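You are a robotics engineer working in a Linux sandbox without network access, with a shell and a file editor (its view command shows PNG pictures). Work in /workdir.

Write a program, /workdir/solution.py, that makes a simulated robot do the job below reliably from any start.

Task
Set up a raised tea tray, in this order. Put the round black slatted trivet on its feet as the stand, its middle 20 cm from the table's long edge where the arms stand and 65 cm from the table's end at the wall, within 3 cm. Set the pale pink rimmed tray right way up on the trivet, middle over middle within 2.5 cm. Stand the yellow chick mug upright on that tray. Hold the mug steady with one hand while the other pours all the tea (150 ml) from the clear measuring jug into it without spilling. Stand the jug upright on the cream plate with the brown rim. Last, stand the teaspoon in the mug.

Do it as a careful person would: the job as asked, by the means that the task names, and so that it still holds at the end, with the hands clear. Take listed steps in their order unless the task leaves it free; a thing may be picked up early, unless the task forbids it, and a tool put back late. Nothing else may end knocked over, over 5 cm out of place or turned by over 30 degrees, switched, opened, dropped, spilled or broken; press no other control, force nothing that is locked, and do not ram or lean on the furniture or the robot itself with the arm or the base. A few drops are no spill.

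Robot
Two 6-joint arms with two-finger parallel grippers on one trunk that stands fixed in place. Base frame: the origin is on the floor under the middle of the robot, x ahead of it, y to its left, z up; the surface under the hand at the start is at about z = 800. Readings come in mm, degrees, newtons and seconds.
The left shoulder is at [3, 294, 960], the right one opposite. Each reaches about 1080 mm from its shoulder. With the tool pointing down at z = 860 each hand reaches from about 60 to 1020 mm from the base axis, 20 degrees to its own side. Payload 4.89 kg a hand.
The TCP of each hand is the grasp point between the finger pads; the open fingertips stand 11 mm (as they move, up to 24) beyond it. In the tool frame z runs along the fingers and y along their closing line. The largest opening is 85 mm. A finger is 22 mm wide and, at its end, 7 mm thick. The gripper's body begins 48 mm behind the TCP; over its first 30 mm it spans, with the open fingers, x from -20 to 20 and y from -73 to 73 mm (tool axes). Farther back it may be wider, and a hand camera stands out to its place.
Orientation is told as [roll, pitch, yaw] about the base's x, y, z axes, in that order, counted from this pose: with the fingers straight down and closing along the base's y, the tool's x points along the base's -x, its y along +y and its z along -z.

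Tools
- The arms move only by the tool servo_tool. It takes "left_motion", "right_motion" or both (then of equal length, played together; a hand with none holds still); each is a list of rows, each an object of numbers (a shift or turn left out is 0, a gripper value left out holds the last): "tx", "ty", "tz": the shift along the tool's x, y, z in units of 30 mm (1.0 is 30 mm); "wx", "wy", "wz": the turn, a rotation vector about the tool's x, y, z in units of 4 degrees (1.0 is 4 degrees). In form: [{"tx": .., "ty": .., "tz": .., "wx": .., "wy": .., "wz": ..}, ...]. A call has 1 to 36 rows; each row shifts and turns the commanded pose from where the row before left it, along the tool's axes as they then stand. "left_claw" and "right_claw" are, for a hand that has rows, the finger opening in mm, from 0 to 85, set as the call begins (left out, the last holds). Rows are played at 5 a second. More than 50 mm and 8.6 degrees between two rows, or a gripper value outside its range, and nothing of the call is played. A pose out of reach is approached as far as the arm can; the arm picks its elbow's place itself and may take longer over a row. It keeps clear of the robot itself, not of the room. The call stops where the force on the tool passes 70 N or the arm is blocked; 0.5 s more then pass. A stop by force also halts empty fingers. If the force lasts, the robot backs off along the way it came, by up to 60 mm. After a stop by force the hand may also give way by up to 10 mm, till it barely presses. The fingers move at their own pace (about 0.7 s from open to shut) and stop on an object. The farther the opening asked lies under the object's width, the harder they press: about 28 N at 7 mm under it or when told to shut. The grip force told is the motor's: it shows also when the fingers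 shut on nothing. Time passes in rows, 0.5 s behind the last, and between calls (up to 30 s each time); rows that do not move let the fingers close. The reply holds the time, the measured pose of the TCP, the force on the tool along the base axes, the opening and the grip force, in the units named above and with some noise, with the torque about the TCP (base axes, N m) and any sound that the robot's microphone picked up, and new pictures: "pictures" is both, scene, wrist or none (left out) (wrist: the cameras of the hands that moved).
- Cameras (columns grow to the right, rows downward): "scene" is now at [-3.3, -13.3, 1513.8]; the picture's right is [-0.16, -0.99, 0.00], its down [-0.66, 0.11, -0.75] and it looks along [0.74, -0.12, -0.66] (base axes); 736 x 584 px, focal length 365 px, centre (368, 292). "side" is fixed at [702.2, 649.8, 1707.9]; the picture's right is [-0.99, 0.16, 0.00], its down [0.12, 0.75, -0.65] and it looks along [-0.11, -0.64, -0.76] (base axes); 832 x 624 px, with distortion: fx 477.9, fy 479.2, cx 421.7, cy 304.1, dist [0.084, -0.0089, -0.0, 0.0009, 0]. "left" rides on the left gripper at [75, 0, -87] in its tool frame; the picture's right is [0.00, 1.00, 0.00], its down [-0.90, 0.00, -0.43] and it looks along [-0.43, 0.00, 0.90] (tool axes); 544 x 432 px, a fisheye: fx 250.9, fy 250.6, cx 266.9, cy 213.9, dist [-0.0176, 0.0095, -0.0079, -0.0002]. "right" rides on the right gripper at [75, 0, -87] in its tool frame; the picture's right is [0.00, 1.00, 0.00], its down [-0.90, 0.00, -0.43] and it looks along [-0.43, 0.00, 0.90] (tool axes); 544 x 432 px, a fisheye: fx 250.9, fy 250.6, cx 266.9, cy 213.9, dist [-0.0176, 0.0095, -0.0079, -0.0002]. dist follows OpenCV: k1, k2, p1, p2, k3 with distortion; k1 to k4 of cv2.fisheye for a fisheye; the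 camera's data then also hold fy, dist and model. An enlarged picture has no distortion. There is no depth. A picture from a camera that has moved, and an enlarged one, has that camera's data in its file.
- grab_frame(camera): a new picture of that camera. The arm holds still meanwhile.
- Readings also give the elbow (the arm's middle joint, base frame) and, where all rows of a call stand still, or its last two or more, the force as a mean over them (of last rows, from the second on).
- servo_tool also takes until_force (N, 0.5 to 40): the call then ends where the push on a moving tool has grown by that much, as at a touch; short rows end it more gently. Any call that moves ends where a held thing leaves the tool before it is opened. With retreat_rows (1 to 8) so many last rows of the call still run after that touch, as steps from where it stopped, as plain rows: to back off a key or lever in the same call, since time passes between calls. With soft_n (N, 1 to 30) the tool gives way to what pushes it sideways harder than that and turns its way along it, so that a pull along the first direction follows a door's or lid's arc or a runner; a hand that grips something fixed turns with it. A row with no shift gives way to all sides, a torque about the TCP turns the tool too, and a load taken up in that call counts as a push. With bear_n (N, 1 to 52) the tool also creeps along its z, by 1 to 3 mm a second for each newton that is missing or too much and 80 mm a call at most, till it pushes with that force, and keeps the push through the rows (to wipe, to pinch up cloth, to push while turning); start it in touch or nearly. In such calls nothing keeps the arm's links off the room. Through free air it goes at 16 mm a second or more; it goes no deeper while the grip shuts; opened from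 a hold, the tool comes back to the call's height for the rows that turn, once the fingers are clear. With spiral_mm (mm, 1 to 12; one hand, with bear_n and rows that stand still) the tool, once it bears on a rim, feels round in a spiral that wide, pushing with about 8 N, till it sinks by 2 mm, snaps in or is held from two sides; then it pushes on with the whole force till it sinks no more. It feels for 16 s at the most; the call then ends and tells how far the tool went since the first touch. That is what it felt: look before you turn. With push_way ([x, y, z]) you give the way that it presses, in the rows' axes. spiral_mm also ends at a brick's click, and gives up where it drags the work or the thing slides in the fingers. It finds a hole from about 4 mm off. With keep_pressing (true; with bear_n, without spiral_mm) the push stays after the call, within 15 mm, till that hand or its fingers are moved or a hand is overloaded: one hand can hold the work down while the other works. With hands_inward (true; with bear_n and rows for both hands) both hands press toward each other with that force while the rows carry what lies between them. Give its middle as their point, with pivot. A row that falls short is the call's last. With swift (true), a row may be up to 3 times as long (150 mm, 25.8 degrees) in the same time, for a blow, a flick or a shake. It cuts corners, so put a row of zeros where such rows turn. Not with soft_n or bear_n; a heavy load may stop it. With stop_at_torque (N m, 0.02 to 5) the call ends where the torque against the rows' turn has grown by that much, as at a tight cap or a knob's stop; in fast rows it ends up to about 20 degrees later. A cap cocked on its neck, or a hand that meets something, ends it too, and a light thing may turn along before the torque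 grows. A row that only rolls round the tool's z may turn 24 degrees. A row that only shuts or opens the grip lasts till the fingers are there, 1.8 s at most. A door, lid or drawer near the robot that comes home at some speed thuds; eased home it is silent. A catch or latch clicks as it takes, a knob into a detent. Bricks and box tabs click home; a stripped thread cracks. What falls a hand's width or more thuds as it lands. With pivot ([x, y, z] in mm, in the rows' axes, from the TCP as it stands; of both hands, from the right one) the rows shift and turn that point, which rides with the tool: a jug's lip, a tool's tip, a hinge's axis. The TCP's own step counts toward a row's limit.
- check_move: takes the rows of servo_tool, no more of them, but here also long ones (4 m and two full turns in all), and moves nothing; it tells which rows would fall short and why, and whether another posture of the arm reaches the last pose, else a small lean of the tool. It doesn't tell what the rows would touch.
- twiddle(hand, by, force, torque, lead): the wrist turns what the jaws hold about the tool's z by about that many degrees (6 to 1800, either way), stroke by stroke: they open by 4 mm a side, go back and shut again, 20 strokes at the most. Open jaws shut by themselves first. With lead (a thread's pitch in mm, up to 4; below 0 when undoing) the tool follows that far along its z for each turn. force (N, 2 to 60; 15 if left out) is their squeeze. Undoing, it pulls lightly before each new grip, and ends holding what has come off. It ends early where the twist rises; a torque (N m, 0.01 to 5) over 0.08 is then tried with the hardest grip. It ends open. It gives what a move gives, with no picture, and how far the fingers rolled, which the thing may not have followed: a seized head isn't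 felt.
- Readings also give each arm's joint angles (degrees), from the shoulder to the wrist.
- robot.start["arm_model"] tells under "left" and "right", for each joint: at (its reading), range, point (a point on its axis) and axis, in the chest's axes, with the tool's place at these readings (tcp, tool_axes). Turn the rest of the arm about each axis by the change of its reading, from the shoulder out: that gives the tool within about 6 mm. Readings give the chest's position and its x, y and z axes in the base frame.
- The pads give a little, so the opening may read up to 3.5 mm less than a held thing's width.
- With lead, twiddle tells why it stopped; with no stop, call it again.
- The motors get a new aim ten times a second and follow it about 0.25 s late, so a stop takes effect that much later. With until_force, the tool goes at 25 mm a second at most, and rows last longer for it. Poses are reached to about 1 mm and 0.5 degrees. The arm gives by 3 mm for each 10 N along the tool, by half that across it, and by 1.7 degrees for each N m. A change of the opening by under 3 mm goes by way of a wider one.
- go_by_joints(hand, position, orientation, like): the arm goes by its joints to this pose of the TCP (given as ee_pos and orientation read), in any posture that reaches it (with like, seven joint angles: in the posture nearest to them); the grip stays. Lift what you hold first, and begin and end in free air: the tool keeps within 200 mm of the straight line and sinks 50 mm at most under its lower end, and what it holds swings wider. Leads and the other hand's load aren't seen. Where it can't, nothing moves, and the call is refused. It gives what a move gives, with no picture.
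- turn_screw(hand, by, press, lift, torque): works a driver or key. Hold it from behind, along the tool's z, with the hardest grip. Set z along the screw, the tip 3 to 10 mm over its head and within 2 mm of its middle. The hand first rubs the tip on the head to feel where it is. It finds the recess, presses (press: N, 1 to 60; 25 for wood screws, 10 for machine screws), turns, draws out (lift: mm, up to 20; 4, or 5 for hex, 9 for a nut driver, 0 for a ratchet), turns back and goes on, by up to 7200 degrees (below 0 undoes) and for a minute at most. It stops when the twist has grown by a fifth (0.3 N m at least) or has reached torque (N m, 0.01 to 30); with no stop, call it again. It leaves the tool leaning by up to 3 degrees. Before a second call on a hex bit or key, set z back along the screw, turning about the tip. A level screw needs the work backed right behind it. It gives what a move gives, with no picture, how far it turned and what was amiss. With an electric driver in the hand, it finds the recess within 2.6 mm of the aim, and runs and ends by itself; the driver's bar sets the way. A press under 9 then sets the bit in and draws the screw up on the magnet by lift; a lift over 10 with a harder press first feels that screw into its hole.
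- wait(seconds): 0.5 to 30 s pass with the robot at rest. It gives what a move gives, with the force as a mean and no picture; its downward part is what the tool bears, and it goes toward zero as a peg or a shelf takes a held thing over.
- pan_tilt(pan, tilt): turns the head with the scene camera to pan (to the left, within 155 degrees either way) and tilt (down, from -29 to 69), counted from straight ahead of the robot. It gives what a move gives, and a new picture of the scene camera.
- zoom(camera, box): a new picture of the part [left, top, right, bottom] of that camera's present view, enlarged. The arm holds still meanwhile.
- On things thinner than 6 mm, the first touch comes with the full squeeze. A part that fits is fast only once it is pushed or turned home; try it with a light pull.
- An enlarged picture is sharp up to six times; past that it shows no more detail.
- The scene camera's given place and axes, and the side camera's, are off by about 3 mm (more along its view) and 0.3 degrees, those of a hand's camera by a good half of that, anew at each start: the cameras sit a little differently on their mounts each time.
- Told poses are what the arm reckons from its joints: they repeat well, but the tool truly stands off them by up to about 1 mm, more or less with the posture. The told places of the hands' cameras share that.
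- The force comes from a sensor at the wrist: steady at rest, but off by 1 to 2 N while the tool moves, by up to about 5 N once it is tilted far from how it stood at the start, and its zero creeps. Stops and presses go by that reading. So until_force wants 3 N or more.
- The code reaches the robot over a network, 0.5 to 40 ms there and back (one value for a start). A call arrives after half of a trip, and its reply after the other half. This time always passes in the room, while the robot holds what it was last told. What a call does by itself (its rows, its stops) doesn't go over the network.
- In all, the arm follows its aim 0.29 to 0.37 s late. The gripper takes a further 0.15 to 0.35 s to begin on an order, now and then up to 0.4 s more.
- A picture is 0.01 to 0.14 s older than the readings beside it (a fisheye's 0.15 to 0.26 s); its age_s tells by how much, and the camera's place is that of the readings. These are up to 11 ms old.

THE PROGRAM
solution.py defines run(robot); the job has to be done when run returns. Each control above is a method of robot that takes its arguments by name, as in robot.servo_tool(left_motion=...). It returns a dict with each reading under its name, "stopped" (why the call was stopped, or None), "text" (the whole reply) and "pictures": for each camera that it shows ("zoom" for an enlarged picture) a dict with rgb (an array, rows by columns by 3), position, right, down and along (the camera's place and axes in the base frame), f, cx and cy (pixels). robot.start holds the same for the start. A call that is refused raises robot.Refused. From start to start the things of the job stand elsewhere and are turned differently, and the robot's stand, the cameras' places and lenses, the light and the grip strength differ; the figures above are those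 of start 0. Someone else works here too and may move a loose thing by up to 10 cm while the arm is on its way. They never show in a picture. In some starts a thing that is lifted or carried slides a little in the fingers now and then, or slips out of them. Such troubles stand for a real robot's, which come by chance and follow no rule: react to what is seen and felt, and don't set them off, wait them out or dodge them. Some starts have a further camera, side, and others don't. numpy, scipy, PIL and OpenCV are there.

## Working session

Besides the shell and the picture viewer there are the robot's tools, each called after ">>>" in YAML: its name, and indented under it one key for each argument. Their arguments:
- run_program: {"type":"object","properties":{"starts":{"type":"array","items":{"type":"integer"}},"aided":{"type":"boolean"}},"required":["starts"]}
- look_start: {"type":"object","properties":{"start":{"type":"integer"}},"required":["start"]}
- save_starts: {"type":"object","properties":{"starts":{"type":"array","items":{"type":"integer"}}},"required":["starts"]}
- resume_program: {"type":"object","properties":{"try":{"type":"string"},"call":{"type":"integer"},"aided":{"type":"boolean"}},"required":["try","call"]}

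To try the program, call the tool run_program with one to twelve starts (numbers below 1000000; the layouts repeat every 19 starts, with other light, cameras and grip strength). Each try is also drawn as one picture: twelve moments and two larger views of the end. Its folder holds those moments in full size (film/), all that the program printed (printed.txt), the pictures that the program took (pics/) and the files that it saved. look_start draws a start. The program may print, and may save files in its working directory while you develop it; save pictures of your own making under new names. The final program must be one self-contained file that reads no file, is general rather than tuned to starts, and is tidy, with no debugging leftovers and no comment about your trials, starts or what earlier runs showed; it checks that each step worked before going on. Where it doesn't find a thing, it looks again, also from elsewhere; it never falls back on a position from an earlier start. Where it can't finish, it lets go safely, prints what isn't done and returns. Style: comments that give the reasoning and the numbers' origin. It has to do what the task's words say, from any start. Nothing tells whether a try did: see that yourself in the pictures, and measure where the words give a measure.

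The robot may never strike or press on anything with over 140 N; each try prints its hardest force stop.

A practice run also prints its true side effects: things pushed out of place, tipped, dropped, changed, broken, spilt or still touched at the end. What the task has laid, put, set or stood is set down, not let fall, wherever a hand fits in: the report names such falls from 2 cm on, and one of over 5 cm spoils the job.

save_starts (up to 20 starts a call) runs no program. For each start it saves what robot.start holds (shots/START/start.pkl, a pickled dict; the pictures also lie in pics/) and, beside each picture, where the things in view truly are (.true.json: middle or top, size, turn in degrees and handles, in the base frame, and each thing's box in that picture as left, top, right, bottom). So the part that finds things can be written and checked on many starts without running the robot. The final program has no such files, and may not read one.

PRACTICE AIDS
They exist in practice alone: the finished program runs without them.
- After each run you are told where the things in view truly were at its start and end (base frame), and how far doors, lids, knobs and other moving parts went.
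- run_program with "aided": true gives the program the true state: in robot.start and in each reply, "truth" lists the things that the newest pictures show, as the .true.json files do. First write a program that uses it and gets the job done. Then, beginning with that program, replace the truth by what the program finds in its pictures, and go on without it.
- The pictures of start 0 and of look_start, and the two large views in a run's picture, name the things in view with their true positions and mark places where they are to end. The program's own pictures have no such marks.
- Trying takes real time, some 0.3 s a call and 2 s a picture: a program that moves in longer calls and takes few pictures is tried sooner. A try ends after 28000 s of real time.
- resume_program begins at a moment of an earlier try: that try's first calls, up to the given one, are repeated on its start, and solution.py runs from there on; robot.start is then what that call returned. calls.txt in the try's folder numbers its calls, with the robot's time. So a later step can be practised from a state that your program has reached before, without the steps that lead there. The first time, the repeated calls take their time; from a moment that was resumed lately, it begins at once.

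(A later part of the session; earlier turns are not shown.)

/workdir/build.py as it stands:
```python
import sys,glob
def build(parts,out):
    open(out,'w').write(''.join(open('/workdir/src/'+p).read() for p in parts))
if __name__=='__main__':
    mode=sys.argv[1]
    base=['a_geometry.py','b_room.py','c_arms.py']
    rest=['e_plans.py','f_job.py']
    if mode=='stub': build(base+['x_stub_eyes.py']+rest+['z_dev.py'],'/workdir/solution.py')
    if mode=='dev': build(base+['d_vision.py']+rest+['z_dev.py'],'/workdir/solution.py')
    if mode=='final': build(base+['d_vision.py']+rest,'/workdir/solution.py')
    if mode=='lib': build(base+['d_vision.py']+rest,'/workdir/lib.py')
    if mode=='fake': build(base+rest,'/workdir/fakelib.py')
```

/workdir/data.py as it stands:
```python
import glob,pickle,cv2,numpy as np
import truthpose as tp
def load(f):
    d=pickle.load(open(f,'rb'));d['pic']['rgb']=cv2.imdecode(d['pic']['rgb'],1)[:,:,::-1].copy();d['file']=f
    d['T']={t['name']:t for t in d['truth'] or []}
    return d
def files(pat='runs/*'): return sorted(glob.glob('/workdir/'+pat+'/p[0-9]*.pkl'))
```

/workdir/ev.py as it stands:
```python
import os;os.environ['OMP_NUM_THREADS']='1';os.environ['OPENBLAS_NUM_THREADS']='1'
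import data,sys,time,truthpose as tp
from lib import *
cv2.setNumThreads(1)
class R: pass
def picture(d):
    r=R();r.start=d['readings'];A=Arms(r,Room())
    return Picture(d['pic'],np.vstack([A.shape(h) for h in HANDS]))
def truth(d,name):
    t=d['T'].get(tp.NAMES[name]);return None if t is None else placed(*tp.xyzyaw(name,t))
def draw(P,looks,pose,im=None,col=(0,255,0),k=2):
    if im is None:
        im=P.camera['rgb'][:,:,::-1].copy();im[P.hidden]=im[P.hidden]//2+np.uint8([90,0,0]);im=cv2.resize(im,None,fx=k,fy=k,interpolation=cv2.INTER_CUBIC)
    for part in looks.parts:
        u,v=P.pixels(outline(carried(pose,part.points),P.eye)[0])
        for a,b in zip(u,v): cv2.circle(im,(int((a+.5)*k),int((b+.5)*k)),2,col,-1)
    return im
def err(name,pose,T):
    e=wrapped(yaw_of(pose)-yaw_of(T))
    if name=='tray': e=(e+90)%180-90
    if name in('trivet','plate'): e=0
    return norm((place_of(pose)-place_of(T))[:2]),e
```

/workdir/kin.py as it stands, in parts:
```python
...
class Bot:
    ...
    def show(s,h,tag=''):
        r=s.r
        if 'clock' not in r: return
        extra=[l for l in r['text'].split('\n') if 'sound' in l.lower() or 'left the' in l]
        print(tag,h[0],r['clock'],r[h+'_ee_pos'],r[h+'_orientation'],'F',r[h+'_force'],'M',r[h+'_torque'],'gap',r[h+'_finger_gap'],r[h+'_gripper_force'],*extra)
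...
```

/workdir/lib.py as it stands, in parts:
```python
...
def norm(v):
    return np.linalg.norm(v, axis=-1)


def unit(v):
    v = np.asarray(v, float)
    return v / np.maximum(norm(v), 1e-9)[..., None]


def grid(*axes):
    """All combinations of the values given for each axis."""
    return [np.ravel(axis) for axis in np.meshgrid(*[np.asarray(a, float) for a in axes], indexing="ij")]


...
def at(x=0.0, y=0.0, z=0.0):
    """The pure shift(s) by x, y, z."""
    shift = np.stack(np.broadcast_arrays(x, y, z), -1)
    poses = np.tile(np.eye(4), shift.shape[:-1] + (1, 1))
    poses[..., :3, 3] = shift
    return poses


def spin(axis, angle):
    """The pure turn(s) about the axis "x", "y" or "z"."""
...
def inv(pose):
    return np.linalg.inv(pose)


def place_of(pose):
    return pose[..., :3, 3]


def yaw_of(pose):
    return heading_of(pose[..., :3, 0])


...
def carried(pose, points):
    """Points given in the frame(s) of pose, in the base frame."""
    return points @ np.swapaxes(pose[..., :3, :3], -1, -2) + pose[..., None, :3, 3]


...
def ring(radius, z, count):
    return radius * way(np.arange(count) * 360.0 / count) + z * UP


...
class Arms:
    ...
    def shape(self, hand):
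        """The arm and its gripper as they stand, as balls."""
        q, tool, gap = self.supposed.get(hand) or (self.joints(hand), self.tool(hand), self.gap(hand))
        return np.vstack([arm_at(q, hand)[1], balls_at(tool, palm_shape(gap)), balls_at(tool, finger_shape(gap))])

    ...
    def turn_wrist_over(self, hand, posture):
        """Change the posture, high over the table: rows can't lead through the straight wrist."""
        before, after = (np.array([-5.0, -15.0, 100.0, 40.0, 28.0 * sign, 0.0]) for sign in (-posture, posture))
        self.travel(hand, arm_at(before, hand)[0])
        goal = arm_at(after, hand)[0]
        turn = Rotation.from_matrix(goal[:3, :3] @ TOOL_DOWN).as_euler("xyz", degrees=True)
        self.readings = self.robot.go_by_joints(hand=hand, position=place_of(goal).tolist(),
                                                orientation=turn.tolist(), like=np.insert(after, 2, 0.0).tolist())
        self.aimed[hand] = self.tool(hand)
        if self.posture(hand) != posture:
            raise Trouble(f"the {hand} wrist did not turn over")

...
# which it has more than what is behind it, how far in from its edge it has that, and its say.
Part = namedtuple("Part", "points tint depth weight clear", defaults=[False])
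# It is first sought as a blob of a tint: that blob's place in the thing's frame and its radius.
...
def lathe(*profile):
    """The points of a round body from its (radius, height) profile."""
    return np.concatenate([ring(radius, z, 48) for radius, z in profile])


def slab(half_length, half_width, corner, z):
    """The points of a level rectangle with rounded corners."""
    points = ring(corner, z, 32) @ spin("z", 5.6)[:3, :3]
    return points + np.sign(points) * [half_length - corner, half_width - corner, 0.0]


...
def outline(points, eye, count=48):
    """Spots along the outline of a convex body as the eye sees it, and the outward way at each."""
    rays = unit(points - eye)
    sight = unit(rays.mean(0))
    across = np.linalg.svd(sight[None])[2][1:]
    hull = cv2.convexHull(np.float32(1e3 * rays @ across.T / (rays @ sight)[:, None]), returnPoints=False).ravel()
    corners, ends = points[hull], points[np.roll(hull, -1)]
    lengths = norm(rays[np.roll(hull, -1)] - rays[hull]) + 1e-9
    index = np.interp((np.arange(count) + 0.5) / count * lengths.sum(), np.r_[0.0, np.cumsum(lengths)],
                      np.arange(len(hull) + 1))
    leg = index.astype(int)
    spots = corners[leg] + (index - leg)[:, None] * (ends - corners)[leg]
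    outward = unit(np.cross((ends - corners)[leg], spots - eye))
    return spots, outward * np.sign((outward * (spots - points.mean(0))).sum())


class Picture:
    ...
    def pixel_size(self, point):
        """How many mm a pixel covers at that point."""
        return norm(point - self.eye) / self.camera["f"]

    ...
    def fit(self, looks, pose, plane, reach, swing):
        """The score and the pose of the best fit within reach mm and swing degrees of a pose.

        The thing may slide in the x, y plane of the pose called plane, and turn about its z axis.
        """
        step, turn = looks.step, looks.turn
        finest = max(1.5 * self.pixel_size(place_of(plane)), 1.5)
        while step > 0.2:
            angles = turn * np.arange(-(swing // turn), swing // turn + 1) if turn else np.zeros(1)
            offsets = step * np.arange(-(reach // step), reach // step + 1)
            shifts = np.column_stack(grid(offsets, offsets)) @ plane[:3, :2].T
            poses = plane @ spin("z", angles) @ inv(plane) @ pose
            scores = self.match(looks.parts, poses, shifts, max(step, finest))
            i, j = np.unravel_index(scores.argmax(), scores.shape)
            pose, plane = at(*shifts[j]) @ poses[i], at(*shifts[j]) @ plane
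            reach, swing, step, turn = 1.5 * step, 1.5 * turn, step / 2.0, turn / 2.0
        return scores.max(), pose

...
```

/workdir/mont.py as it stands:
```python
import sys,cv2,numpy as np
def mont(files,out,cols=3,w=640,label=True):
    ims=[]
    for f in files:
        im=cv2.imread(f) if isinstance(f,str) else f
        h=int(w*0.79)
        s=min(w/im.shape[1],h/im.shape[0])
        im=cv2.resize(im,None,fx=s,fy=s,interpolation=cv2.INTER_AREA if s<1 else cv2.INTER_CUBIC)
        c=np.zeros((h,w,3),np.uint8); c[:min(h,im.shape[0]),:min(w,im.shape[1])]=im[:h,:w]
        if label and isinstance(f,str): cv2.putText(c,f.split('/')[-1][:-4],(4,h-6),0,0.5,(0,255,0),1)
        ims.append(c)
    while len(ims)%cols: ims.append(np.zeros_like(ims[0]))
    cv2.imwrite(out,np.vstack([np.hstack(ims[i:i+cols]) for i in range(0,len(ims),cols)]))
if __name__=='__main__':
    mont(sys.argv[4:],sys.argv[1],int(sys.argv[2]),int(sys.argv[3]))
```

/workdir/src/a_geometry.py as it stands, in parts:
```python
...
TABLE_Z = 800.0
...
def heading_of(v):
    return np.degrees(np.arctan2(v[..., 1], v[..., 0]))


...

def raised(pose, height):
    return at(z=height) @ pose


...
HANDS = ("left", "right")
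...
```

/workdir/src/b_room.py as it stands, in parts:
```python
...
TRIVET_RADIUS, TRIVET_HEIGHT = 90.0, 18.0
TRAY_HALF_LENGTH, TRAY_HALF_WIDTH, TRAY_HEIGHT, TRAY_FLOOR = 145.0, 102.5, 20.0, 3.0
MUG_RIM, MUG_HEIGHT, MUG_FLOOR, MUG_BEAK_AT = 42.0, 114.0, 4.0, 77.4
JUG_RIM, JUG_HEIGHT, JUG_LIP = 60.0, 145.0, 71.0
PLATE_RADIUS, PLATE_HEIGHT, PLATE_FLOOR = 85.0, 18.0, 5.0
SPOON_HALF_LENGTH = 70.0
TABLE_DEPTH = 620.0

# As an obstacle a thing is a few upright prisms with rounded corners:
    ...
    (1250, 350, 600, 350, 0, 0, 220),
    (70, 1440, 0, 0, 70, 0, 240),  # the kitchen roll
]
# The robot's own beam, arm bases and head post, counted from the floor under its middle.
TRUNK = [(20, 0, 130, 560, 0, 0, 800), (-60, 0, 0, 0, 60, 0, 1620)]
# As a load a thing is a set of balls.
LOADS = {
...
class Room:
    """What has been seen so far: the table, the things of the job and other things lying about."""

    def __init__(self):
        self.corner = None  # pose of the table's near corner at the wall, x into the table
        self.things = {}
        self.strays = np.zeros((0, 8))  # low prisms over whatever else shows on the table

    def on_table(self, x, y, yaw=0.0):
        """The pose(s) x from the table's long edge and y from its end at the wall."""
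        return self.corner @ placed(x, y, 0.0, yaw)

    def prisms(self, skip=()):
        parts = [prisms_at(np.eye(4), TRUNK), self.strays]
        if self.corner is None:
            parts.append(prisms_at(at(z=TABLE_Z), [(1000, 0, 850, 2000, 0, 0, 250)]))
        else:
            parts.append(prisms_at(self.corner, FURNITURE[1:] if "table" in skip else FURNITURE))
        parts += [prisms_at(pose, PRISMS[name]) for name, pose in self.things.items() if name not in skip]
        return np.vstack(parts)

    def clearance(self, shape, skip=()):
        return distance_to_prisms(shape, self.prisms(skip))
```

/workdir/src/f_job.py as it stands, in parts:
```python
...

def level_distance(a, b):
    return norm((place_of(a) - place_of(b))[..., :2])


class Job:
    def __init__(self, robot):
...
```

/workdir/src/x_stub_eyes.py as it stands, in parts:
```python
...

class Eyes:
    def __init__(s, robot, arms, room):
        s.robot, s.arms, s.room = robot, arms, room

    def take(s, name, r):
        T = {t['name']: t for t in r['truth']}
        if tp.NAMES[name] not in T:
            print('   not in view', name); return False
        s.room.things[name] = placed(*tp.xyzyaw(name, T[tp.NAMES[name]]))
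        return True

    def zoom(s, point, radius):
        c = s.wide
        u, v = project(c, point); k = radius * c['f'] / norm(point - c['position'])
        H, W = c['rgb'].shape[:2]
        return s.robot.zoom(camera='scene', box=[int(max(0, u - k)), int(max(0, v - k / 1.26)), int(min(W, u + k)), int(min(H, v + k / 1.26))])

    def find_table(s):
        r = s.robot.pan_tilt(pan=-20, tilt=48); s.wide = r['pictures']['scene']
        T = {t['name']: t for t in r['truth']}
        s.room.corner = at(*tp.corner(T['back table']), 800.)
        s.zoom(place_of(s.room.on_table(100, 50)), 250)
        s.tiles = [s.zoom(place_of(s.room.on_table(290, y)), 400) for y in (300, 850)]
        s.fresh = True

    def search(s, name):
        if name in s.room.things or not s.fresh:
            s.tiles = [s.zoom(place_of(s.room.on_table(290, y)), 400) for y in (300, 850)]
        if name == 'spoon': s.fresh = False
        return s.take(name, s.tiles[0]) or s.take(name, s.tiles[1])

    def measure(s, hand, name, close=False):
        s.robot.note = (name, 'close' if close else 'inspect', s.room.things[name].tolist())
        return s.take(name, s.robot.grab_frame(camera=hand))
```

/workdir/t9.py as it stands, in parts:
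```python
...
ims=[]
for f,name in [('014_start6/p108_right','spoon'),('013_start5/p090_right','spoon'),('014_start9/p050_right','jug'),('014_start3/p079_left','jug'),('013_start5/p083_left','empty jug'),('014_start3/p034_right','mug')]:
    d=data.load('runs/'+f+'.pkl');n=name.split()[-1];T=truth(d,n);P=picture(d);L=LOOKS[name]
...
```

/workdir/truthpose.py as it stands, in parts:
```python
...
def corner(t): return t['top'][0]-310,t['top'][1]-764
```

View /workdir/view/a.png

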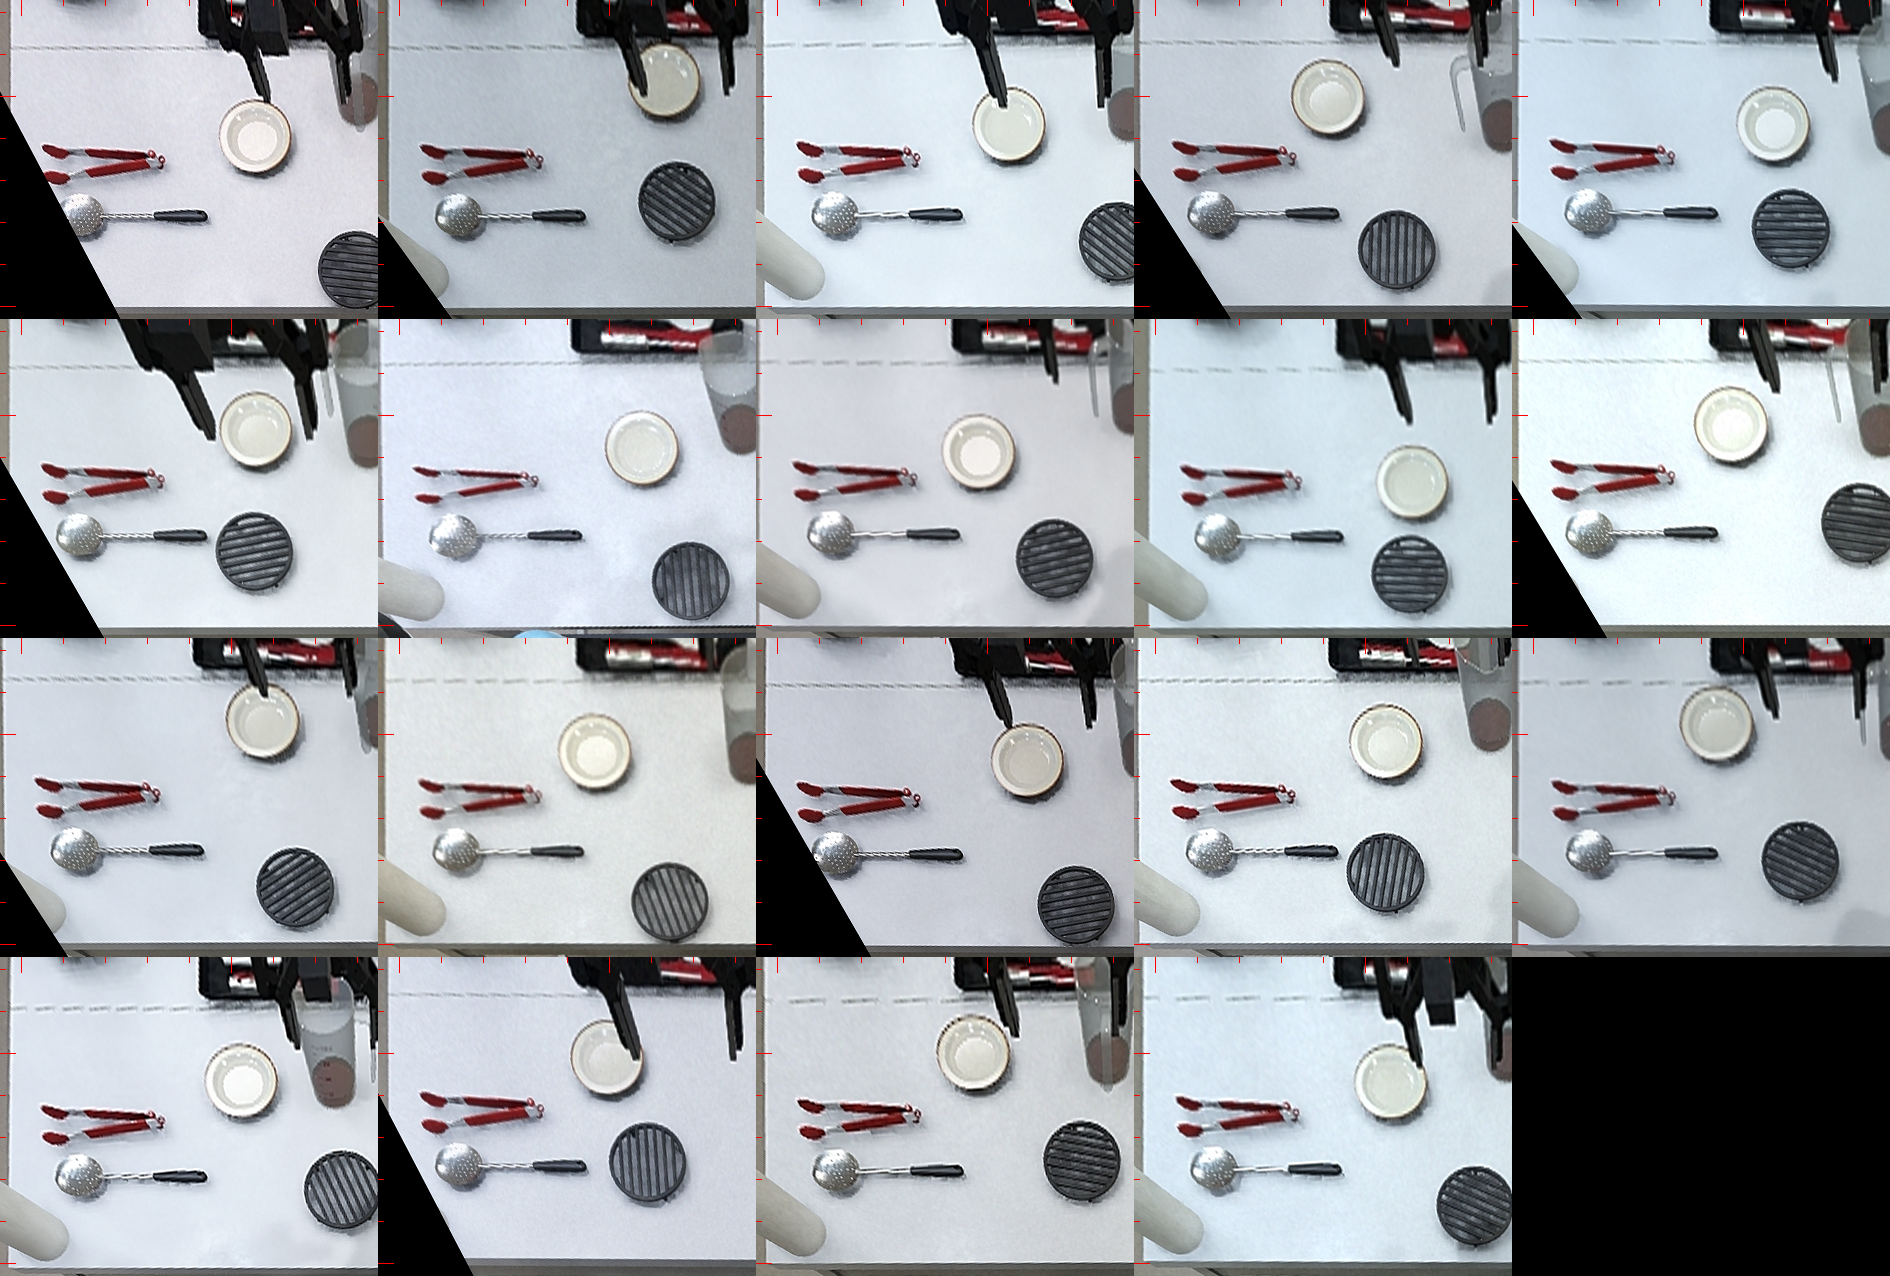

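```bash
cd /workdir; cat > src/d_vision.py <<'E'


# ------------------------------------------------------------------------------------ seeing

# A tint is a set of weights on the logarithms of red, green and blue. Only its difference between
# neighbouring spots is used, so a camera's gain and colour cast drop out. The scales make the
# step at a thing's edge several units, and that of grain or a soft shadow less than one.
DARK = np.array([-1.0, -1.0, -1.0]) * 2.5
RED = np.array([1.0, -1.0, 0.0]) * 25.0
YELLOW = np.array([0.5, 0.5, -1.0]) * 8.0
UNSEEN = 0.15  # the score of a stretch of outline that doesn't show; a bare table scores 0

# A thing is known by the outlines of its convex parts: the points that span a part, the tint that
# it has more of than what is behind it, how far in from its edge it has that, and the part's say.
Part = namedtuple("Part", "points tint depth weight clear", defaults=[False])
# It is first sought as a blob of one tint, with that blob's place in its frame and its radius.
# The outlines are then fitted, in steps of so many mm and degrees at first (0: it is round).
# A fit is believed from the score given last, about midway between a true and a chance one.
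Looks = namedtuple("Looks", "parts tint blob radius step turn enough")


def lathe(*profile):
    """The points of a round body from its (radius, height) profile."""
    return np.concatenate([ring(radius, z, 48) for radius, z in profile])


def slab(half_length, half_width, corner, z):
    """The points of a level rectangle with rounded corners."""
    points = carried(spin("z", 5.0), ring(corner, z, 36))
    return points + np.sign(points) * [half_length - corner, half_width - corner, 0.0]


def bar(half_width, *corners):
    """The points of a shape in the x, z plane that reaches so far to either side of it."""
    return np.array([(x, y, z) for x, z in corners for y in (-half_width, half_width)], float)


MUG_PARTS = [  # body, handle, beak
    Part(lathe((38, 0), (51, 14), (53.5, 28), (50.5, 48), (MUG_RIM, MUG_HEIGHT)), YELLOW, 20, 3),
    Part(bar(8, (48, 27), (66, 29), (81, 45), (85, 68), (80, 90), (68, 98), (46, 96)),
         0.7 * DARK + 0.2 * RED, 3, 2),
    Part(carried(spin("z", MUG_BEAK_AT), np.vstack([bar(11, (54, 38), (54, 57)),
                                                    bar(5, (71, 46), (71, 54))])), 0.3 * RED, 5, 0.7)]
JUG_PARTS = [  # body, spout, the handle's top and its leg
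    Part(np.vstack([lathe((51.5, 0), (59, JUG_HEIGHT)), bar(1, (-72, JUG_HEIGHT))]),
         1.5 * DARK, 20, 3, True),
    Part(np.vstack([bar(33, (-49, JUG_HEIGHT)), bar(1, (-72, JUG_HEIGHT), (-55, 120))]),
         2.0 * DARK, 3, 1, True),
    Part(bar(10.8, (60, 128), (60, 138), (92, 138), (98, 130)), 2.5 * DARK, 1, 1, True),
    Part(bar(10.5, (92, 32), (101, 32), (92, 125), (101, 125)), 2.5 * DARK, 1, 1, True)]
TEA_IN_JUG = Part(lathe((48.5, 3), (48.5, 22)), 0.4 * RED, 20, 2)
SPOON_PARTS = [  # bowl, handle
    Part(carried(at(46.5) @ spin("y", -7.0), lathe((14.5, 8), (9, 0)) * [1.6, 1, 1]), DARK, 3, 1),
    Part(np.vstack([bar(4.5, (-68, 5), (-45, 8)), bar(1.5, (20, 8))]), DARK, 2, 1.5)]
LOOKS = {
    "trivet": Looks([Part(lathe((89, 9), (90, 16)), DARK, 4, 1)], DARK, (0, 0, 14), 90, 5, 0, 0.45),
    "tray": Looks([Part(np.vstack([slab(144.5, 102, 24, 20), slab(139, 96, 18, 0)]), RED, 20, 1)],
                  RED, (0, 0, 10), 120, 10, 6, 0.4),
    "mug": Looks(MUG_PARTS, YELLOW, (0, 0, 55), 55, 6, 10, 0.35),
    "jug": Looks(JUG_PARTS + [TEA_IN_JUG], RED, (0, 0, 15), 50, 5, 10, 0.3),
    "empty jug": Looks(JUG_PARTS, DARK, (0, 0, 60), 55, 5, 10, 0.25),
    "plate": Looks([Part(lathe((PLATE_RADIUS, 16)), RED + DARK, 2.5, 1)],
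                   YELLOW, (0, 0, 10), 85, 5, 0, 0.5),
    "spoon": Looks(SPOON_PARTS, DARK, (46.5, 0, 5), 18, 3, 3, 0.4),
}


def capped(step):
    """Steps of a tint brought into -1 to 1, so that a few stark edges don't outweigh the rest."""
    return step / (1.0 + np.abs(step))


def outline(points, eye, count=48):
    """Spots along the outline of a convex body as the eye sees it, and the outward way at each."""
    rays = unit(points - eye)
    sight = unit(rays.mean(0))
    flat = rays @ np.linalg.svd(sight[None])[2][1:].T / (rays @ sight)[:, None]
    starts = cv2.convexHull(np.float32(1e3 * flat), returnPoints=False).ravel()
    ends = np.roll(starts, -1)
    reached = np.r_[0.0, np.cumsum(norm(rays[ends] - rays[starts]) + 1e-9)]
    index = np.interp((np.arange(count) + 0.5) / count * reached[-1], reached, range(len(reached)))
    leg = index.astype(int)
    along = (points[ends] - points[starts])[leg]
    spots = points[starts][leg] + (index - leg)[:, None] * along
    outward = unit(np.cross(along, spots - eye))
    return spots, outward * np.sign((outward * (spots - points.mean(0))).sum())


def plane_grid(pose, xs, ys):
    """The points at these x (rows) and y (columns) in the x, y plane of a pose."""
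    return carried(pose, np.stack(np.broadcast_arrays(xs[:, None], ys, 0.0), -1))


class Picture:
    """One camera's picture, without what the robot's own arms (given as balls) hide."""

    def __init__(self, camera, arms):
        self.camera, self.eye = camera, np.asarray(camera["position"], float)
        self.axes = np.array([camera["right"], camera["down"], camera["along"]], float)
        self.fisheye = camera.get("model") == "fisheye"
        # The 12 grey levels added keep the grain on black things from counting as contrast.
        self.logs = np.log(np.float32(camera["rgb"]) + 12.0)
        # A clear thing darkens the table behind it, but tells nothing in front of what is black.
        light = self.logs.mean(-1)
        self.black = light < np.percentile(light, 80) - 1.0
        rows, columns = light.shape
        off = np.dstack(np.meshgrid(np.arange(2, columns, 4) - camera["cx"],
                                    np.arange(2, rows, 4) - camera["cy"])) / camera["f"]
        angle = norm(off) if self.fisheye else np.arctan(norm(off))
        rays = np.dstack([np.sin(angle)[..., None] * unit(off), np.cos(angle)]) @ self.axes
        toward = arms[:, :3] - self.eye
        sizes = (arms[:, 3] + 2.0) / norm(toward)
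        apart = sizes < 0.85  # all but the balls that stand for the camera's own housing
        hidden = (rays @ unit(toward[apart]).T > np.sqrt(1.0 - sizes[apart] ** 2)).any(-1)
        if self.fisheye:  # the lens's black surround, and the palm along the bottom
            hidden |= (angle > 1.05) | (off[..., 1] > 0.53)
        self.hidden = cv2.resize(np.uint8(hidden), (columns, rows), interpolation=cv2.INTER_NEAREST) > 0

    def pixels(self, points):
        camera = self.camera
        x, y, z = np.moveaxis(np.float32(points - self.eye) @ np.float32(self.axes.T), -1, 0)
        if self.fisheye:
            off = np.hypot(x, y) + 1e-6
            angle = np.minimum(np.arctan2(off, z), 1.3)
            scale = angle * np.polyval(np.float32([*camera["dist"][::-1], 1.0]), angle ** 2) / off
        else:
            scale = 1.0 / np.maximum(z, 1.0)
        return (np.float32(camera["cx"] + camera["f"] * scale * x),
                np.float32(camera["cy"] + camera.get("fy", camera["f"]) * scale * y))

    def pixel_size(self, point):
        """How many mm a pixel covers at that point."""
        return norm(point - self.eye) / self.camera["f"]

    def sample(self, points, tint, blur, clear=False):
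        """The tint at these points of the room, blurred by so many mm; NaN where it is hidden."""
        sigma = np.clip(blur / self.pixel_size(points.reshape(-1, 3).mean(0)), 0.5, 12.0)
        image = cv2.GaussianBlur(self.logs @ np.float32(tint), (0, 0), float(sigma))
        image[self.hidden | (clear & self.black)] = np.nan
        u, v = self.pixels(points.reshape(-1, points.shape[-2], 3))
        return cv2.remap(image, u, v, cv2.INTER_LINEAR, borderValue=np.nan).reshape(points.shape[:-1])

    def match(self, parts, poses, shifts, span):
        """How well the parts' outlines fit, from -1 to 1, for each pose with each shift.

        The tint is compared span mm inside and outside each spot of an outline.
        """
        total = 0.0
        for part in parts:
            outlines = [outline(points, self.eye) for points in carried(poses, part.points)]
            spots, outward = np.swapaxes(outlines, 0, 1)
            pairs = np.stack([spots - min(span, part.depth) * outward, spots + span * outward])
            inside, outside = self.sample(pairs[:, :, None] + shifts[:, None], part.tint,
                                          0.4 * span, part.clear)
            total += part.weight * np.nan_to_num(capped(inside - outside), nan=UNSEEN).mean(-1)
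        return total / sum(part.weight for part in parts)

    def fit(self, looks, pose, reach, swing, step=None, plane=None):
        """The score and the pose of the best fit within reach mm and swing degrees of a pose.

        The thing may slide in the x, y plane of the pose called plane and turn about its z axis;
        that is the level plane through its blob if none is given. Each round halves the steps.
        """
        plane = pose @ at(*looks.blob) if plane is None else plane
        step = step or looks.step
        turn = looks.turn * step / looks.step
        finest = 1.5 * max(self.pixel_size(place_of(plane)), 1.0)
        while step > 0.3:
            offsets = step * np.arange(-(reach // step), reach // step + 1)
            angles = turn * np.arange(-(swing // turn), swing // turn + 1) if turn else np.zeros(1)
            shifts = np.column_stack(grid(offsets, offsets)) @ plane[:3, :2].T
            poses = plane @ spin("z", angles) @ inv(plane) @ pose
            scores = self.match(looks.parts, poses, shifts, max(step, finest))
            i, j = np.unravel_index(scores.argmax(), scores.shape)
            pose, plane = at(*shifts[j]) @ poses[i], at(*shifts[j]) @ plane
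            reach, swing, step, turn = 1.1 * step, 1.1 * turn, step / 2.0, turn / 2.0
        return scores.max(), pose

    def blobs(self, looks, spots):
        """The places of the blobs of a thing's tint on a grid of spots, the most marked first."""
        pitch = norm(spots[0, 1] - spots[0, 0])
        plan = self.sample(spots, looks.tint, pitch / 2.0)
        seen = np.float32(np.isfinite(plan))
        core, around = (cv2.GaussianBlur(np.nan_to_num(plan), (0, 0), sigma)
                        / (cv2.GaussianBlur(seen, (0, 0), sigma) + 1e-6)
                        for sigma in looks.radius / pitch * np.array([0.5, 1.0]))
        marked = (core - around) * seen
        peaks = (marked > 0) & (marked == cv2.dilate(marked, np.ones((7, 7), np.uint8)))
        return spots[peaks][np.argsort(-marked[peaks])]

    def table_corner(self, guess, reach):
        """The table's near corner at the wall within reach mm of a guess, or None.

        The long edge is a step from the white top to something darker. The end at the wall shows
        as a crease, about a tenth darker than table and wall 24 mm to either side of it.
        """
        across, along = np.arange(-reach, reach, 2.0), np.arange(20.0, 900.0, 8.0)
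        edges = []
        for frame in guess @ spin("z", np.arange(-5.0, 5.1, 0.25)):
            dark = self.sample(plane_grid(frame, across, along), DARK, 2.0)
            scores = np.nan_to_num(capped(dark[:-4] - dark[4:])).mean(1)
            edges.append((scores.max(), frame @ at(across[scores.argmax() + 2])))
        edge, frame = max(edges, key=lambda option: option[0])
        dark = self.sample(plane_grid(frame, along, across), DARK, 4.0)
        crease = dark[:, 12:-12] - np.maximum(dark[:, :-24], dark[:, 24:])
        scores = np.nan_to_num(capped(2.0 * crease)).mean(0)
        self.dbg = edge, scores
        if edge < 0.2 or scores.max() < 0.08:
            return None
        return frame @ at(y=across[scores.argmax() + 12])
E
python - <<'E'
s=open('/workdir/src/b_room.py').read()
s=s.replace('''    (70, 1440, 0, 0, 70, 0, 240),  # the kitchen roll
''','''    (70, 1440, 0, 0, 70, 0, 240),  # the kitchen roll
    (215, 1200, 0, 128, 14, 0, 30),  # the skimmer's handle and head, and the tongs
    (217, 1360, 0, 0, 60, 0, 30),
    (340, 1310, 35, 135, 15, 0, 30),
''')
s=s.replace('''        self.strays = np.zeros((0, 8))  # low prisms over whatever else shows on the table
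''','').replace('TRUNK), self.strays]','TRUNK)]').replace('the table, the things of the job and other things lying about.','the table and the things of the job.')
open('/workdir/src/b_room.py','w').write(s)
E
python build.py lib
cat > t13.py <<'E'
from ev import *
for f in data.files('runs/01[34]*'):
    d=data.load(f)
    if 'p003' in f:
        C=at(*tp.corner(d['T']['back table']),800.);P=picture(d);t=time.time();c=P.table_corner(at(400.,-600.,800.),350);G=c
    elif d['note'] and d['note'][:2]==('tray','inspect') and int(f.split('/')[-1][1:4])<22:
        P=picture(d);t=time.time();c=P.table_corner(G,60)
    else: continue
    e,s=P.dbg;i=s.argmax();s2=s.copy();s2[max(0,i-15):i+15]=0
    print(f[14:],'edge %.2f crease %.2f 2nd %.2f'%(e,s.max(),s2.max()),None if c is None else (np.round(place_of(inv(C)@c)[:2],1),round(yaw_of(c),2),np.round(place_of(inv(C@at(200,650))@c@at(200,650))[:2],1)),'%.2fs'%(time.time()-t))
E
python t13.py
```

```text
013_start0/p003_scene.pkl edge 0.75 crease 0.14 2nd 0.03 (array([-2.1, 11.9]), np.float64(-0.25), array([ 0.8, 11. ])) 0.21s
013_start0/p018_right.pkl edge 0.71 crease 0.25 2nd 0.00 (array([-0.1,  3.9]), np.float64(-0.25), array([2.7, 3. ])) 0.06s
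013_start5/p003_scene.pkl edge 0.82 crease 0.29 2nd 0.00 (array([-2.,  2.]), np.float64(0.0), array([-2.,  2.])) 0.20s
013_start5/p019_right.pkl edge 0.55 crease 0.14 2nd 0.00 (array([2., 6.]), np.float64(0.0), array([2., 6.])) 0.06s
014_start1/p003_scene.pkl edge 0.79 crease 0.30 2nd 0.00 (array([0., 0.]), np.float64(0.0), array([0., 0.])) 0.23s
014_start1/p019_right.pkl edge 0.38 crease 0.40 2nd 0.00 (array([ 4.1, -5.9]), np.float64(0.75), array([-4.4, -3.4])) 0.06s
014_start12/p003_scene.pkl edge 0.79 crease 0.33 2nd 0.01 (array([-4.,  6.]), np.float64(0.0), array([-4.,  6.])) 0.23s
014_start12/p019_right.pkl edge 0.48 crease 0.04 2nd 0.00 None 0.05s
014_start16/p003_scene.pkl edge 0.81 crease 0.21 2nd 0.00 (array([ 5.8, -6.4]), np.float64(-0.25), array([ 8.7, -7.3])) 0.23s
014_start16/p019_right.pkl edge 0.64 crease 0.09 2nd 0.00 (array([-0.2,  1.6]), np.float64(0.0), array([-0.2,  1.6])) 0.07s
014_start3/p003_scene.pkl edge 0.67 crease 0.15 2nd 0.05 (array([-16.6,   7.6]), np.float64(-1.5), array([0.4, 2.2])) 0.21s
014_start3/p019_right.pkl edge 0.43 crease 0.06 2nd 0.00 None 0.06s
014_start4/p003_scene.pkl edge 0.84 crease 0.11 2nd 0.00 (array([-1.9, -0.1]), np.float64(-0.25), array([ 0.9, -1. ])) 0.18s
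014_start4/p019_right.pkl edge 0.62 crease 0.13 2nd 0.00 (array([-3.9,  1.9]), np.float64(-0.5), array([1.8, 0.1])) 0.06s
014_start6/p003_scene.pkl edge 0.72 crease 0.10 2nd 0.02 (array([ 5.9, -5.9]), np.float64(0.5), array([ 0.2, -4.1])) 0.17s
014_start6/p019_right.pkl edge 0.92 crease 0.13 2nd 0.00 (array([-4.1,  0.2]), np.float64(-0.25), array([-1.3, -0.7])) 0.07s
014_start8/p003_scene.pkl edge 0.76 crease 0.12 2nd 0.00 (array([-6.,  2.]), np.float64(0.0), array([-6.,  2.])) 0.19s
014_start8/p019_right.pkl edge 0.49 crease 0.08 2nd 0.00 None 0.06s
014_start9/p003_scene.pkl edge 0.59 crease 0.06 2nd 0.00 None 0.19sTraceback (most recent call last):
  File "/workdir/t13.py", line 7, in <module>
    P=picture(d);t=time.time();c=P.table_corner(G,60)
                                 ~~~~~~~~~~~~~~^^^^^^
  File "/workdir/lib.py", line 749, in table_corner
    for frame in guess @ spin("z", np.arange(-5.0, 5.1, 0.25)):
                 ~~~~~~^~~~~~~~~~~~~~~~~~~~~~~~~~~~~~~~~~~~~~~
ValueError: matmul: Input operand 0 does not have enough dimensions (has 0, gufunc core with signature (n?,k),(k,m?)->(n?,m?) requires 1)
```

```bash
cd /workdir; python - <<'E'
s=open('/workdir/src/d_vision.py').read()
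i=s.index('        across, along = np.arange(-reach');
s=s[:i]+'''        across, along = np.arange(-reach, reach, 2.0), np.arange(20.0, 1200.0, 8.0)
        edges = []
        for frame in guess @ spin("z", np.arange(-5.0, 5.1, 0.25)):
            dark = self.sample(plane_grid(frame, across, along), DARK, 1.0)
            scores = np.nan_to_num(capped(0.5 * (dark[:-2] - dark[2:]))).mean(1)
            edges.append((scores.max(), frame @ at(across[scores.argmax() + 1])))
        edge, frame = max(edges, key=lambda option: option[0])
        dark = self.sample(plane_grid(frame, along, across), DARK, 3.0)
        crease = np.ma.masked_invalid(dark[:, 16:-16] - (dark[:, :-32] + dark[:, 32:]) / 2.0)
        scores = np.where(crease.count(0) > 25, np.ma.median(crease, 0).filled(0.0), 0.0)
        self.dbg = edge, scores
        if edge < 0.12 or scores.max() < 0.25:
            return None
        return frame @ at(y=across[scores.argmax() + 16])
'''
s=s.replace('24 mm to either side','32 mm to either side')
open('/workdir/src/d_vision.py','w').write(s)
E
python build.py lib; sed -i 's/table_corner(G,60)/table_corner(G,70)/' t13.py; python t13.py
```

```text
013_start0/p003_scene.pkl edge 0.62 crease 0.56 2nd 0.03 (array([0., 8.]), np.float64(0.0), array([0., 8.])) 0.24s
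013_start0/p018_right.pkl edge 0.41 crease 1.31 2nd 0.00 (array([-0.,  2.]), np.float64(-0.25), array([2.8, 1.1])) 0.05s
013_start5/p003_scene.pkl edge 0.64 crease 0.58 2nd 0.22 (array([ 0.1, -1.7]), np.float64(0.25), array([-2.7, -0.8])) 0.18s
013_start5/p019_right.pkl edge 0.32 crease 0.00 2nd 0.00 None 0.07s
014_start1/p003_scene.pkl edge 0.65 crease 0.65 2nd 0.06 (array([2.1, 0.4]), np.float64(0.25), array([-0.7,  1.2])) 0.23s
014_start1/p019_right.pkl edge 0.22 crease 1.43 2nd 0.00 (array([2.1, 0.4]), np.float64(0.25), array([-0.7,  1.2])) 0.06s
014_start12/p003_scene.pkl edge 0.69 crease 0.68 2nd 0.21 (array([-6.1,  7.9]), np.float64(-0.25), array([-3.3,  7. ])) 0.24s
014_start12/p019_right.pkl edge 0.30 crease 0.00 2nd 0.00 None 0.07s
014_start16/p003_scene.pkl edge 0.62 crease 0.55 2nd 0.03 (array([  5.8, -10.4]), np.float64(-0.25), array([  8.7, -11.3])) 0.23s
014_start16/p019_right.pkl edge 0.36 crease 0.00 2nd 0.00 None 0.09s
014_start3/p003_scene.pkl edge 0.52 crease 0.71 2nd 0.04 (array([ 4., -8.]), np.float64(0.0), array([ 4., -8.])) 0.22s
014_start3/p019_right.pkl edge 0.24 crease 0.00 2nd 0.00 None 0.06s
014_start4/p003_scene.pkl edge 0.68 crease 0.56 2nd 0.04 (array([-3.9, -4.2]), np.float64(-0.5), array([ 1.8, -6. ])) 0.26s
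014_start4/p019_right.pkl edge 0.37 crease 0.00 2nd 0.00 None 0.06s
014_start6/p003_scene.pkl edge 0.48 crease 0.52 2nd 0.03 (array([ 5.9, -7.9]), np.float64(0.5), array([ 0.2, -6.1])) 0.21s
014_start6/p019_right.pkl edge 0.64 crease 1.25 2nd 0.00 (array([-4.1,  0.2]), np.float64(-0.25), array([-1.2, -0.7])) 0.10s
014_start8/p003_scene.pkl edge 0.58 crease 0.50 2nd 0.03 (array([-4.,  2.]), np.float64(0.0), array([-4.,  2.])) 0.22s
014_start8/p019_right.pkl edge 0.24 crease 0.00 2nd 0.00 None 0.06s
014_start9/p003_scene.pkl edge 0.51 crease 0.58 2nd 0.04 (array([-2.2, -8.1]), np.float64(-0.25), array([ 0.7, -9. ])) 0.18s
014_start9/p018_right.pkl edge 0.27 crease 0.00 2nd 0.00 None 0.06s
```

```bash
cd /workdir; python - <<'E'
s=open('/workdir/src/d_vision.py').read()
s=s.replace('''        scores = np.where(crease.count(0) > 25, np.ma.median(crease, 0).filled(0.0), 0.0)
        self.dbg = edge, scores
''','''        shown = crease.count(0) > max(10, crease.count(0).max() / 3)
        scores = np.ma.median(crease, 0).filled(0.0) * shown
''')
s+='''

class Eyes:
    """Takes pictures and finds the things of the job in them."""

    def __init__(self, robot, arms, room):
        self.robot, self.arms, self.room = robot, arms, room

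    def picture(self, reply, camera):
        return Picture(reply["pictures"][camera], np.vstack([self.arms.shape(h) for h in HANDS]))

    def from_hand(self, hand):
        return self.picture(self.robot.grab_frame(camera=hand), hand)

    def from_head(self, point, radius=None):
        """Turn the head to the point, and enlarge what is within the radius if one is given."""
        toward = point - self.robot.start["pictures"]["scene"]["position"]
        tilt = np.degrees(np.arctan2(-toward[2], norm(toward[:2])))
        reply = self.robot.pan_tilt(pan=float(heading_of(toward)), tilt=float(min(tilt, 68.0)))
        wide = self.picture(reply, "scene")
        if radius is None:
            return wide
        size = np.array(wide.hidden.shape[::-1])
        half = radius / wide.pixel_size(point) * size / size[0]
        box = np.clip(np.array(wide.pixels(point)) + [-half, half], 0, size)
        return self.picture(self.robot.zoom(camera="scene", box=box.astype(int).ravel().tolist()), "zoom")

    def looks(self, name):
        return LOOKS["empty jug" if name == "jug" and self.room.jug_emptied else name]

    def candidates(self, name, picture, point, reach):
        """Fits (score, pose) at the likeliest places on the table within reach mm of the point."""
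        looks, offsets = self.looks(name), np.arange(-reach, reach, 5.0)
        level = raised(self.room.resting(name, point), looks.blob[2])
        blobs = picture.blobs(looks, plane_grid(level, offsets, offsets))
        fits = [picture.fit(looks, self.room.resting(name, blob) @ at(-looks.blob[0]),
                            4.0 * looks.step, 180.0)
                for blob in blobs[self.room.over_table(blobs)][:4]]
        return [fit for fit in fits if self.room.over_table(place_of(fit[1]))]

    def locate(self, name, picture, point, reach):
        """The score and pose of a thing within reach mm of the point; None if it doesn't show."""
        looks, fits = self.looks(name), self.candidates(name, picture, point, reach)
        if name in self.room.things:
            fits.append(picture.fit(looks, self.room.things[name], 3.0 * looks.step, 180.0))
        score, pose = max(fits, key=lambda fit: fit[0], default=(0.0, None))
        if name == "jug" and fits:  # its handle is so faint that only the finest steps find it
            score, pose = picture.fit(looks, pose, 1.5, 180.0, step=1.25)
        return (score, pose) if score >= looks.enough else None

    def still_there(self, name, picture):
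        """Tell whether a thing is where it was measured, in a picture that may show little of it."""
        looks, known = self.looks(name), self.room.things[name]
        score, _ = picture.fit(looks, known, 4.0, 2.0 * looks.turn / looks.step, step=2.0)
        fits = self.candidates(name, picture, place_of(known), 160.0)
        fits.append(picture.fit(looks, known, 5.0 * looks.step, 30.0))
        elsewhere = [rival for rival, pose in fits if level_distance(pose, known) > 12.0]
        self.dbg = score, max(elsewhere, default=0)
        return score > 0.6 * looks.enough and score + 0.08 > max(elsewhere, default=0.0)
'''
open('/workdir/src/d_vision.py','w').write(s)
s=open('/workdir/src/b_room.py').read()
s=s.replace('''        self.things = {}
''','''        self.things = {}
        self.jug_emptied = False
''').replace('''    def prisms(self, skip=()):''','''    def over_table(self, points):
        """Tell which points are over the near table, give or take 20 mm."""
        x, y, _ = np.moveaxis(carried(inv(self.corner), points), -1, 0)
        return (x > -20.0) & (x < TABLE_DEPTH + 20.0) & (y > -20.0) & (y < TABLE_LENGTH + 20.0)

    def resting(self, name, point):
        """The pose of a thing that stands at this point, on the table or on what lies there."""
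        height = TABLE_Z
        for support, half_x, half_y, floor in SUPPORTS:
            if support in self.things and support in RESTS_ON.get(name, ()):
                x, y, _ = carried(inv(self.things[support]), point[None])[0]
                if abs(x) < half_x and abs(y) < half_y:
                    height = self.things[support][2, 3] + floor
        return at(point[0], point[1], height)

    def prisms(self, skip=()):''')
s=s.replace('''TABLE_DEPTH = 620.0
''','''TABLE_DEPTH, TABLE_LENGTH = 620.0, 1528.0
# What bears other things, how far off its middle along x and y, and at what height.
SUPPORTS = [("trivet", 70.0, 70.0, TRIVET_HEIGHT), ("plate", 50.0, 50.0, PLATE_FLOOR),
            ("tray", TRAY_HALF_LENGTH, TRAY_HALF_WIDTH, TRAY_FLOOR)]
RESTS_ON = {"tray": ["trivet"], "mug": ["tray"], "jug": ["plate", "tray"], "spoon": ["plate", "tray"]}
''')
open('/workdir/src/b_room.py','w').write(s)
s=open('/workdir/src/f_job.py').read()
l='''def level_distance(a, b):
    return norm((place_of(a) - place_of(b))[..., :2])


'''
s=s.replace(l,'');open('/workdir/src/f_job.py','w').write(s)
s=open('/workdir/src/a_geometry.py').read()
s=s.replace('def raised(pose',l+'def raised(pose');open('/workdir/src/a_geometry.py','w').write(s)
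E
python build.py lib
cat >> ev.py <<'E'
def eyes_for(d,known=True):
    room=Room();d0=data.load(sorted(__import__('glob').glob(d['file'].rsplit('/',1)[0]+'/p*_scene.pkl'))[0]) if 'back table' not in d['T'] else d
    room.corner=at(*tp.corner(d0['T']['back table']),800.)
    if known:
        for n in tp.NAMES:
            T=truth(d,n)
            if T is not None: room.things[n]=T
        if 'tray' in room.things and room.things['tray'][2,3]>810: room.things['trivet']=room.on_table(200,650)
    return Eyes(None,None,room)
E
cat > t14.py <<'E'
from ev import *
from collections import defaultdict
res=defaultdict(list)
for f in data.files('runs/01[34]*'):
    if 'p005' not in f and 'p006' not in f: continue
    d=data.load(f);P=picture(d);E=eyes_for(d,False);pt=place_of(E.room.on_table(290,300 if 'p005' in f else 850))
    for name in tp.NAMES:
        T=truth(d,name);t=time.time()
        fits=E.candidates(name,P,pt,450);t=time.time()-t
        good=[(s,*err(name,p,T),i) for i,(s,p) in enumerate(fits) if T is not None and err(name,p,T)[0]<30]
        bad=[s for s,p in fits if T is None or err(name,p,T)[0]>=30]
        res[name,f.split('/')[-2]].append((max(good) if good else (0,0,0,9),max(bad,default=0),t))
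for name in tp.NAMES:
    a=np.array([[*max(v)[0],max(x[1] for x in v),v[0][2]] for k,v in res.items() if k[0]==name])
    print(name,'true',np.round(a[:,0],2),'\n   err',np.round(a[:,1]),'yaw',np.round(a[:,2]),'rank',a[:,3],'\n   false',np.round(a[:,4],2),'t %.1f'%a[:,5].mean())
E
python t14.py
```

```text
trivet true [0.87 0.85 0.81 0.87 0.79 0.82 0.83 0.7  0.78 0.81] 
   err [ 1.  3.  2.  3. 14.  6.  5.  1.  8.  5.] yaw [0. 0. 0. 0. 0. 0. 0. 0. 0. 0.] rank [0. 0. 0. 0. 0. 0. 0. 0. 0. 0.] 
   false [0.26 0.31 0.21 0.28 0.21 0.26 0.27 0.36 0.32 0.23] t 0.1
tray true [0.66 0.71 0.71 0.72 0.7  0.74 0.71 0.71 0.74 0.69] 
   err [6. 4. 2. 8. 9. 3. 3. 2. 7. 5.] yaw [ 0.  0.  0. -0. -0.  0. -0.  0. -0.  0.] rank [0. 0. 0. 0. 0. 0. 0. 0. 0. 0.] 
   false [0.16 0.16 0.22 0.2  0.18 0.2  0.16 0.19 0.17 0.22] t 0.2
mug true [0.33 0.37 0.44 0.46 0.5  0.44 0.4  0.5  0.54 0.32] 
   err [21. 12.  6. 16. 11.  3.  6.  2.  5. 12.] yaw [86. -7. -3.  7. -2. -7. 71. -5. -1. 16.] rank [1. 1. 1. 1. 1. 1. 1. 1. 1. 1.] 
   false [0.27 0.2  0.21 0.2  0.23 0.2  0.19 0.26 0.26 0.23] t 0.5
jug true [0.36 0.34 0.4  0.33 0.43 0.35 0.39 0.37 0.38 0.42] 
   err [ 5.  1.  2.  6. 14. 14.  6.  6. 10.  6.] yaw [ 164.   28.  178.   54.   -3.    9.   72. -170.    1.    2.] rank [1. 1. 0. 2. 1. 0. 0. 0. 1. 1.] 
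   false [0.24 0.18 0.16 0.2  0.22 0.16 0.17 0.21 0.17 0.19] t 0.9
plate true [0.39 0.6  0.   0.33 0.28 0.32 0.14 0.39 0.86 0.21] 
   err [25.  9.  0. 30. 15.  4. 24. 15. 15.  5.] yaw [0. 0. 0. 0. 0. 0. 0. 0. 0. 0.] rank [0. 1. 9. 1. 0. 1. 1. 0. 1. 1.] 
   false [0.37 0.28 0.35 0.35 0.24 0.4  0.29 0.28 0.27 0.32] t 0.1
spoon true [0.7  0.48 0.49 0.62 0.41 0.44 0.46 0.   0.43 0.6 ] 
   err [ 4.  7. 14. 14.  3.  5. 11.  0. 14.  9.] yaw [ 1. -4. -5. -1. -5. -1. -6.  0.  0. -4.] rank [3. 1. 0. 3. 0. 0. 1. 9. 3. 3.] 
   false [0.73 0.78 0.74 0.45 0.54 0.43 0.68 0.52 0.77 0.46] t 0.8
```

```bash
cd /workdir; cat > t15.py <<'E'
from ev import *
from mont import mont
ims=[]
for run in ('013_start0','014_start1','014_start6'):
  for p in ('p005','p006'):
    d=data.load(f'/workdir/runs/{run}/{p}_zoom.pkl');P=picture(d);E=eyes_for(d,False);pt=place_of(E.room.on_table(290,300 if p=='p005' else 850))
    im=None
    for name,col in (('mug',(255,0,0)),('plate',(0,0,255)),('spoon',(0,255,0))):
        for i,(s,pose) in enumerate(E.candidates(name,P,pt,450)):
            if s<.25: continue
            im=draw(P,LOOKS[name],pose,im,col,k=2);u,v=P.pixels(place_of(pose));cv2.putText(im,'%d %.2f'%(i,s),(int(2*u),int(2*v)),0,1.2,col,3)
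    ims.append(im)
mont(ims,'view/a.png',3,640)
E
python t15.py
```

```text
(no output)
```

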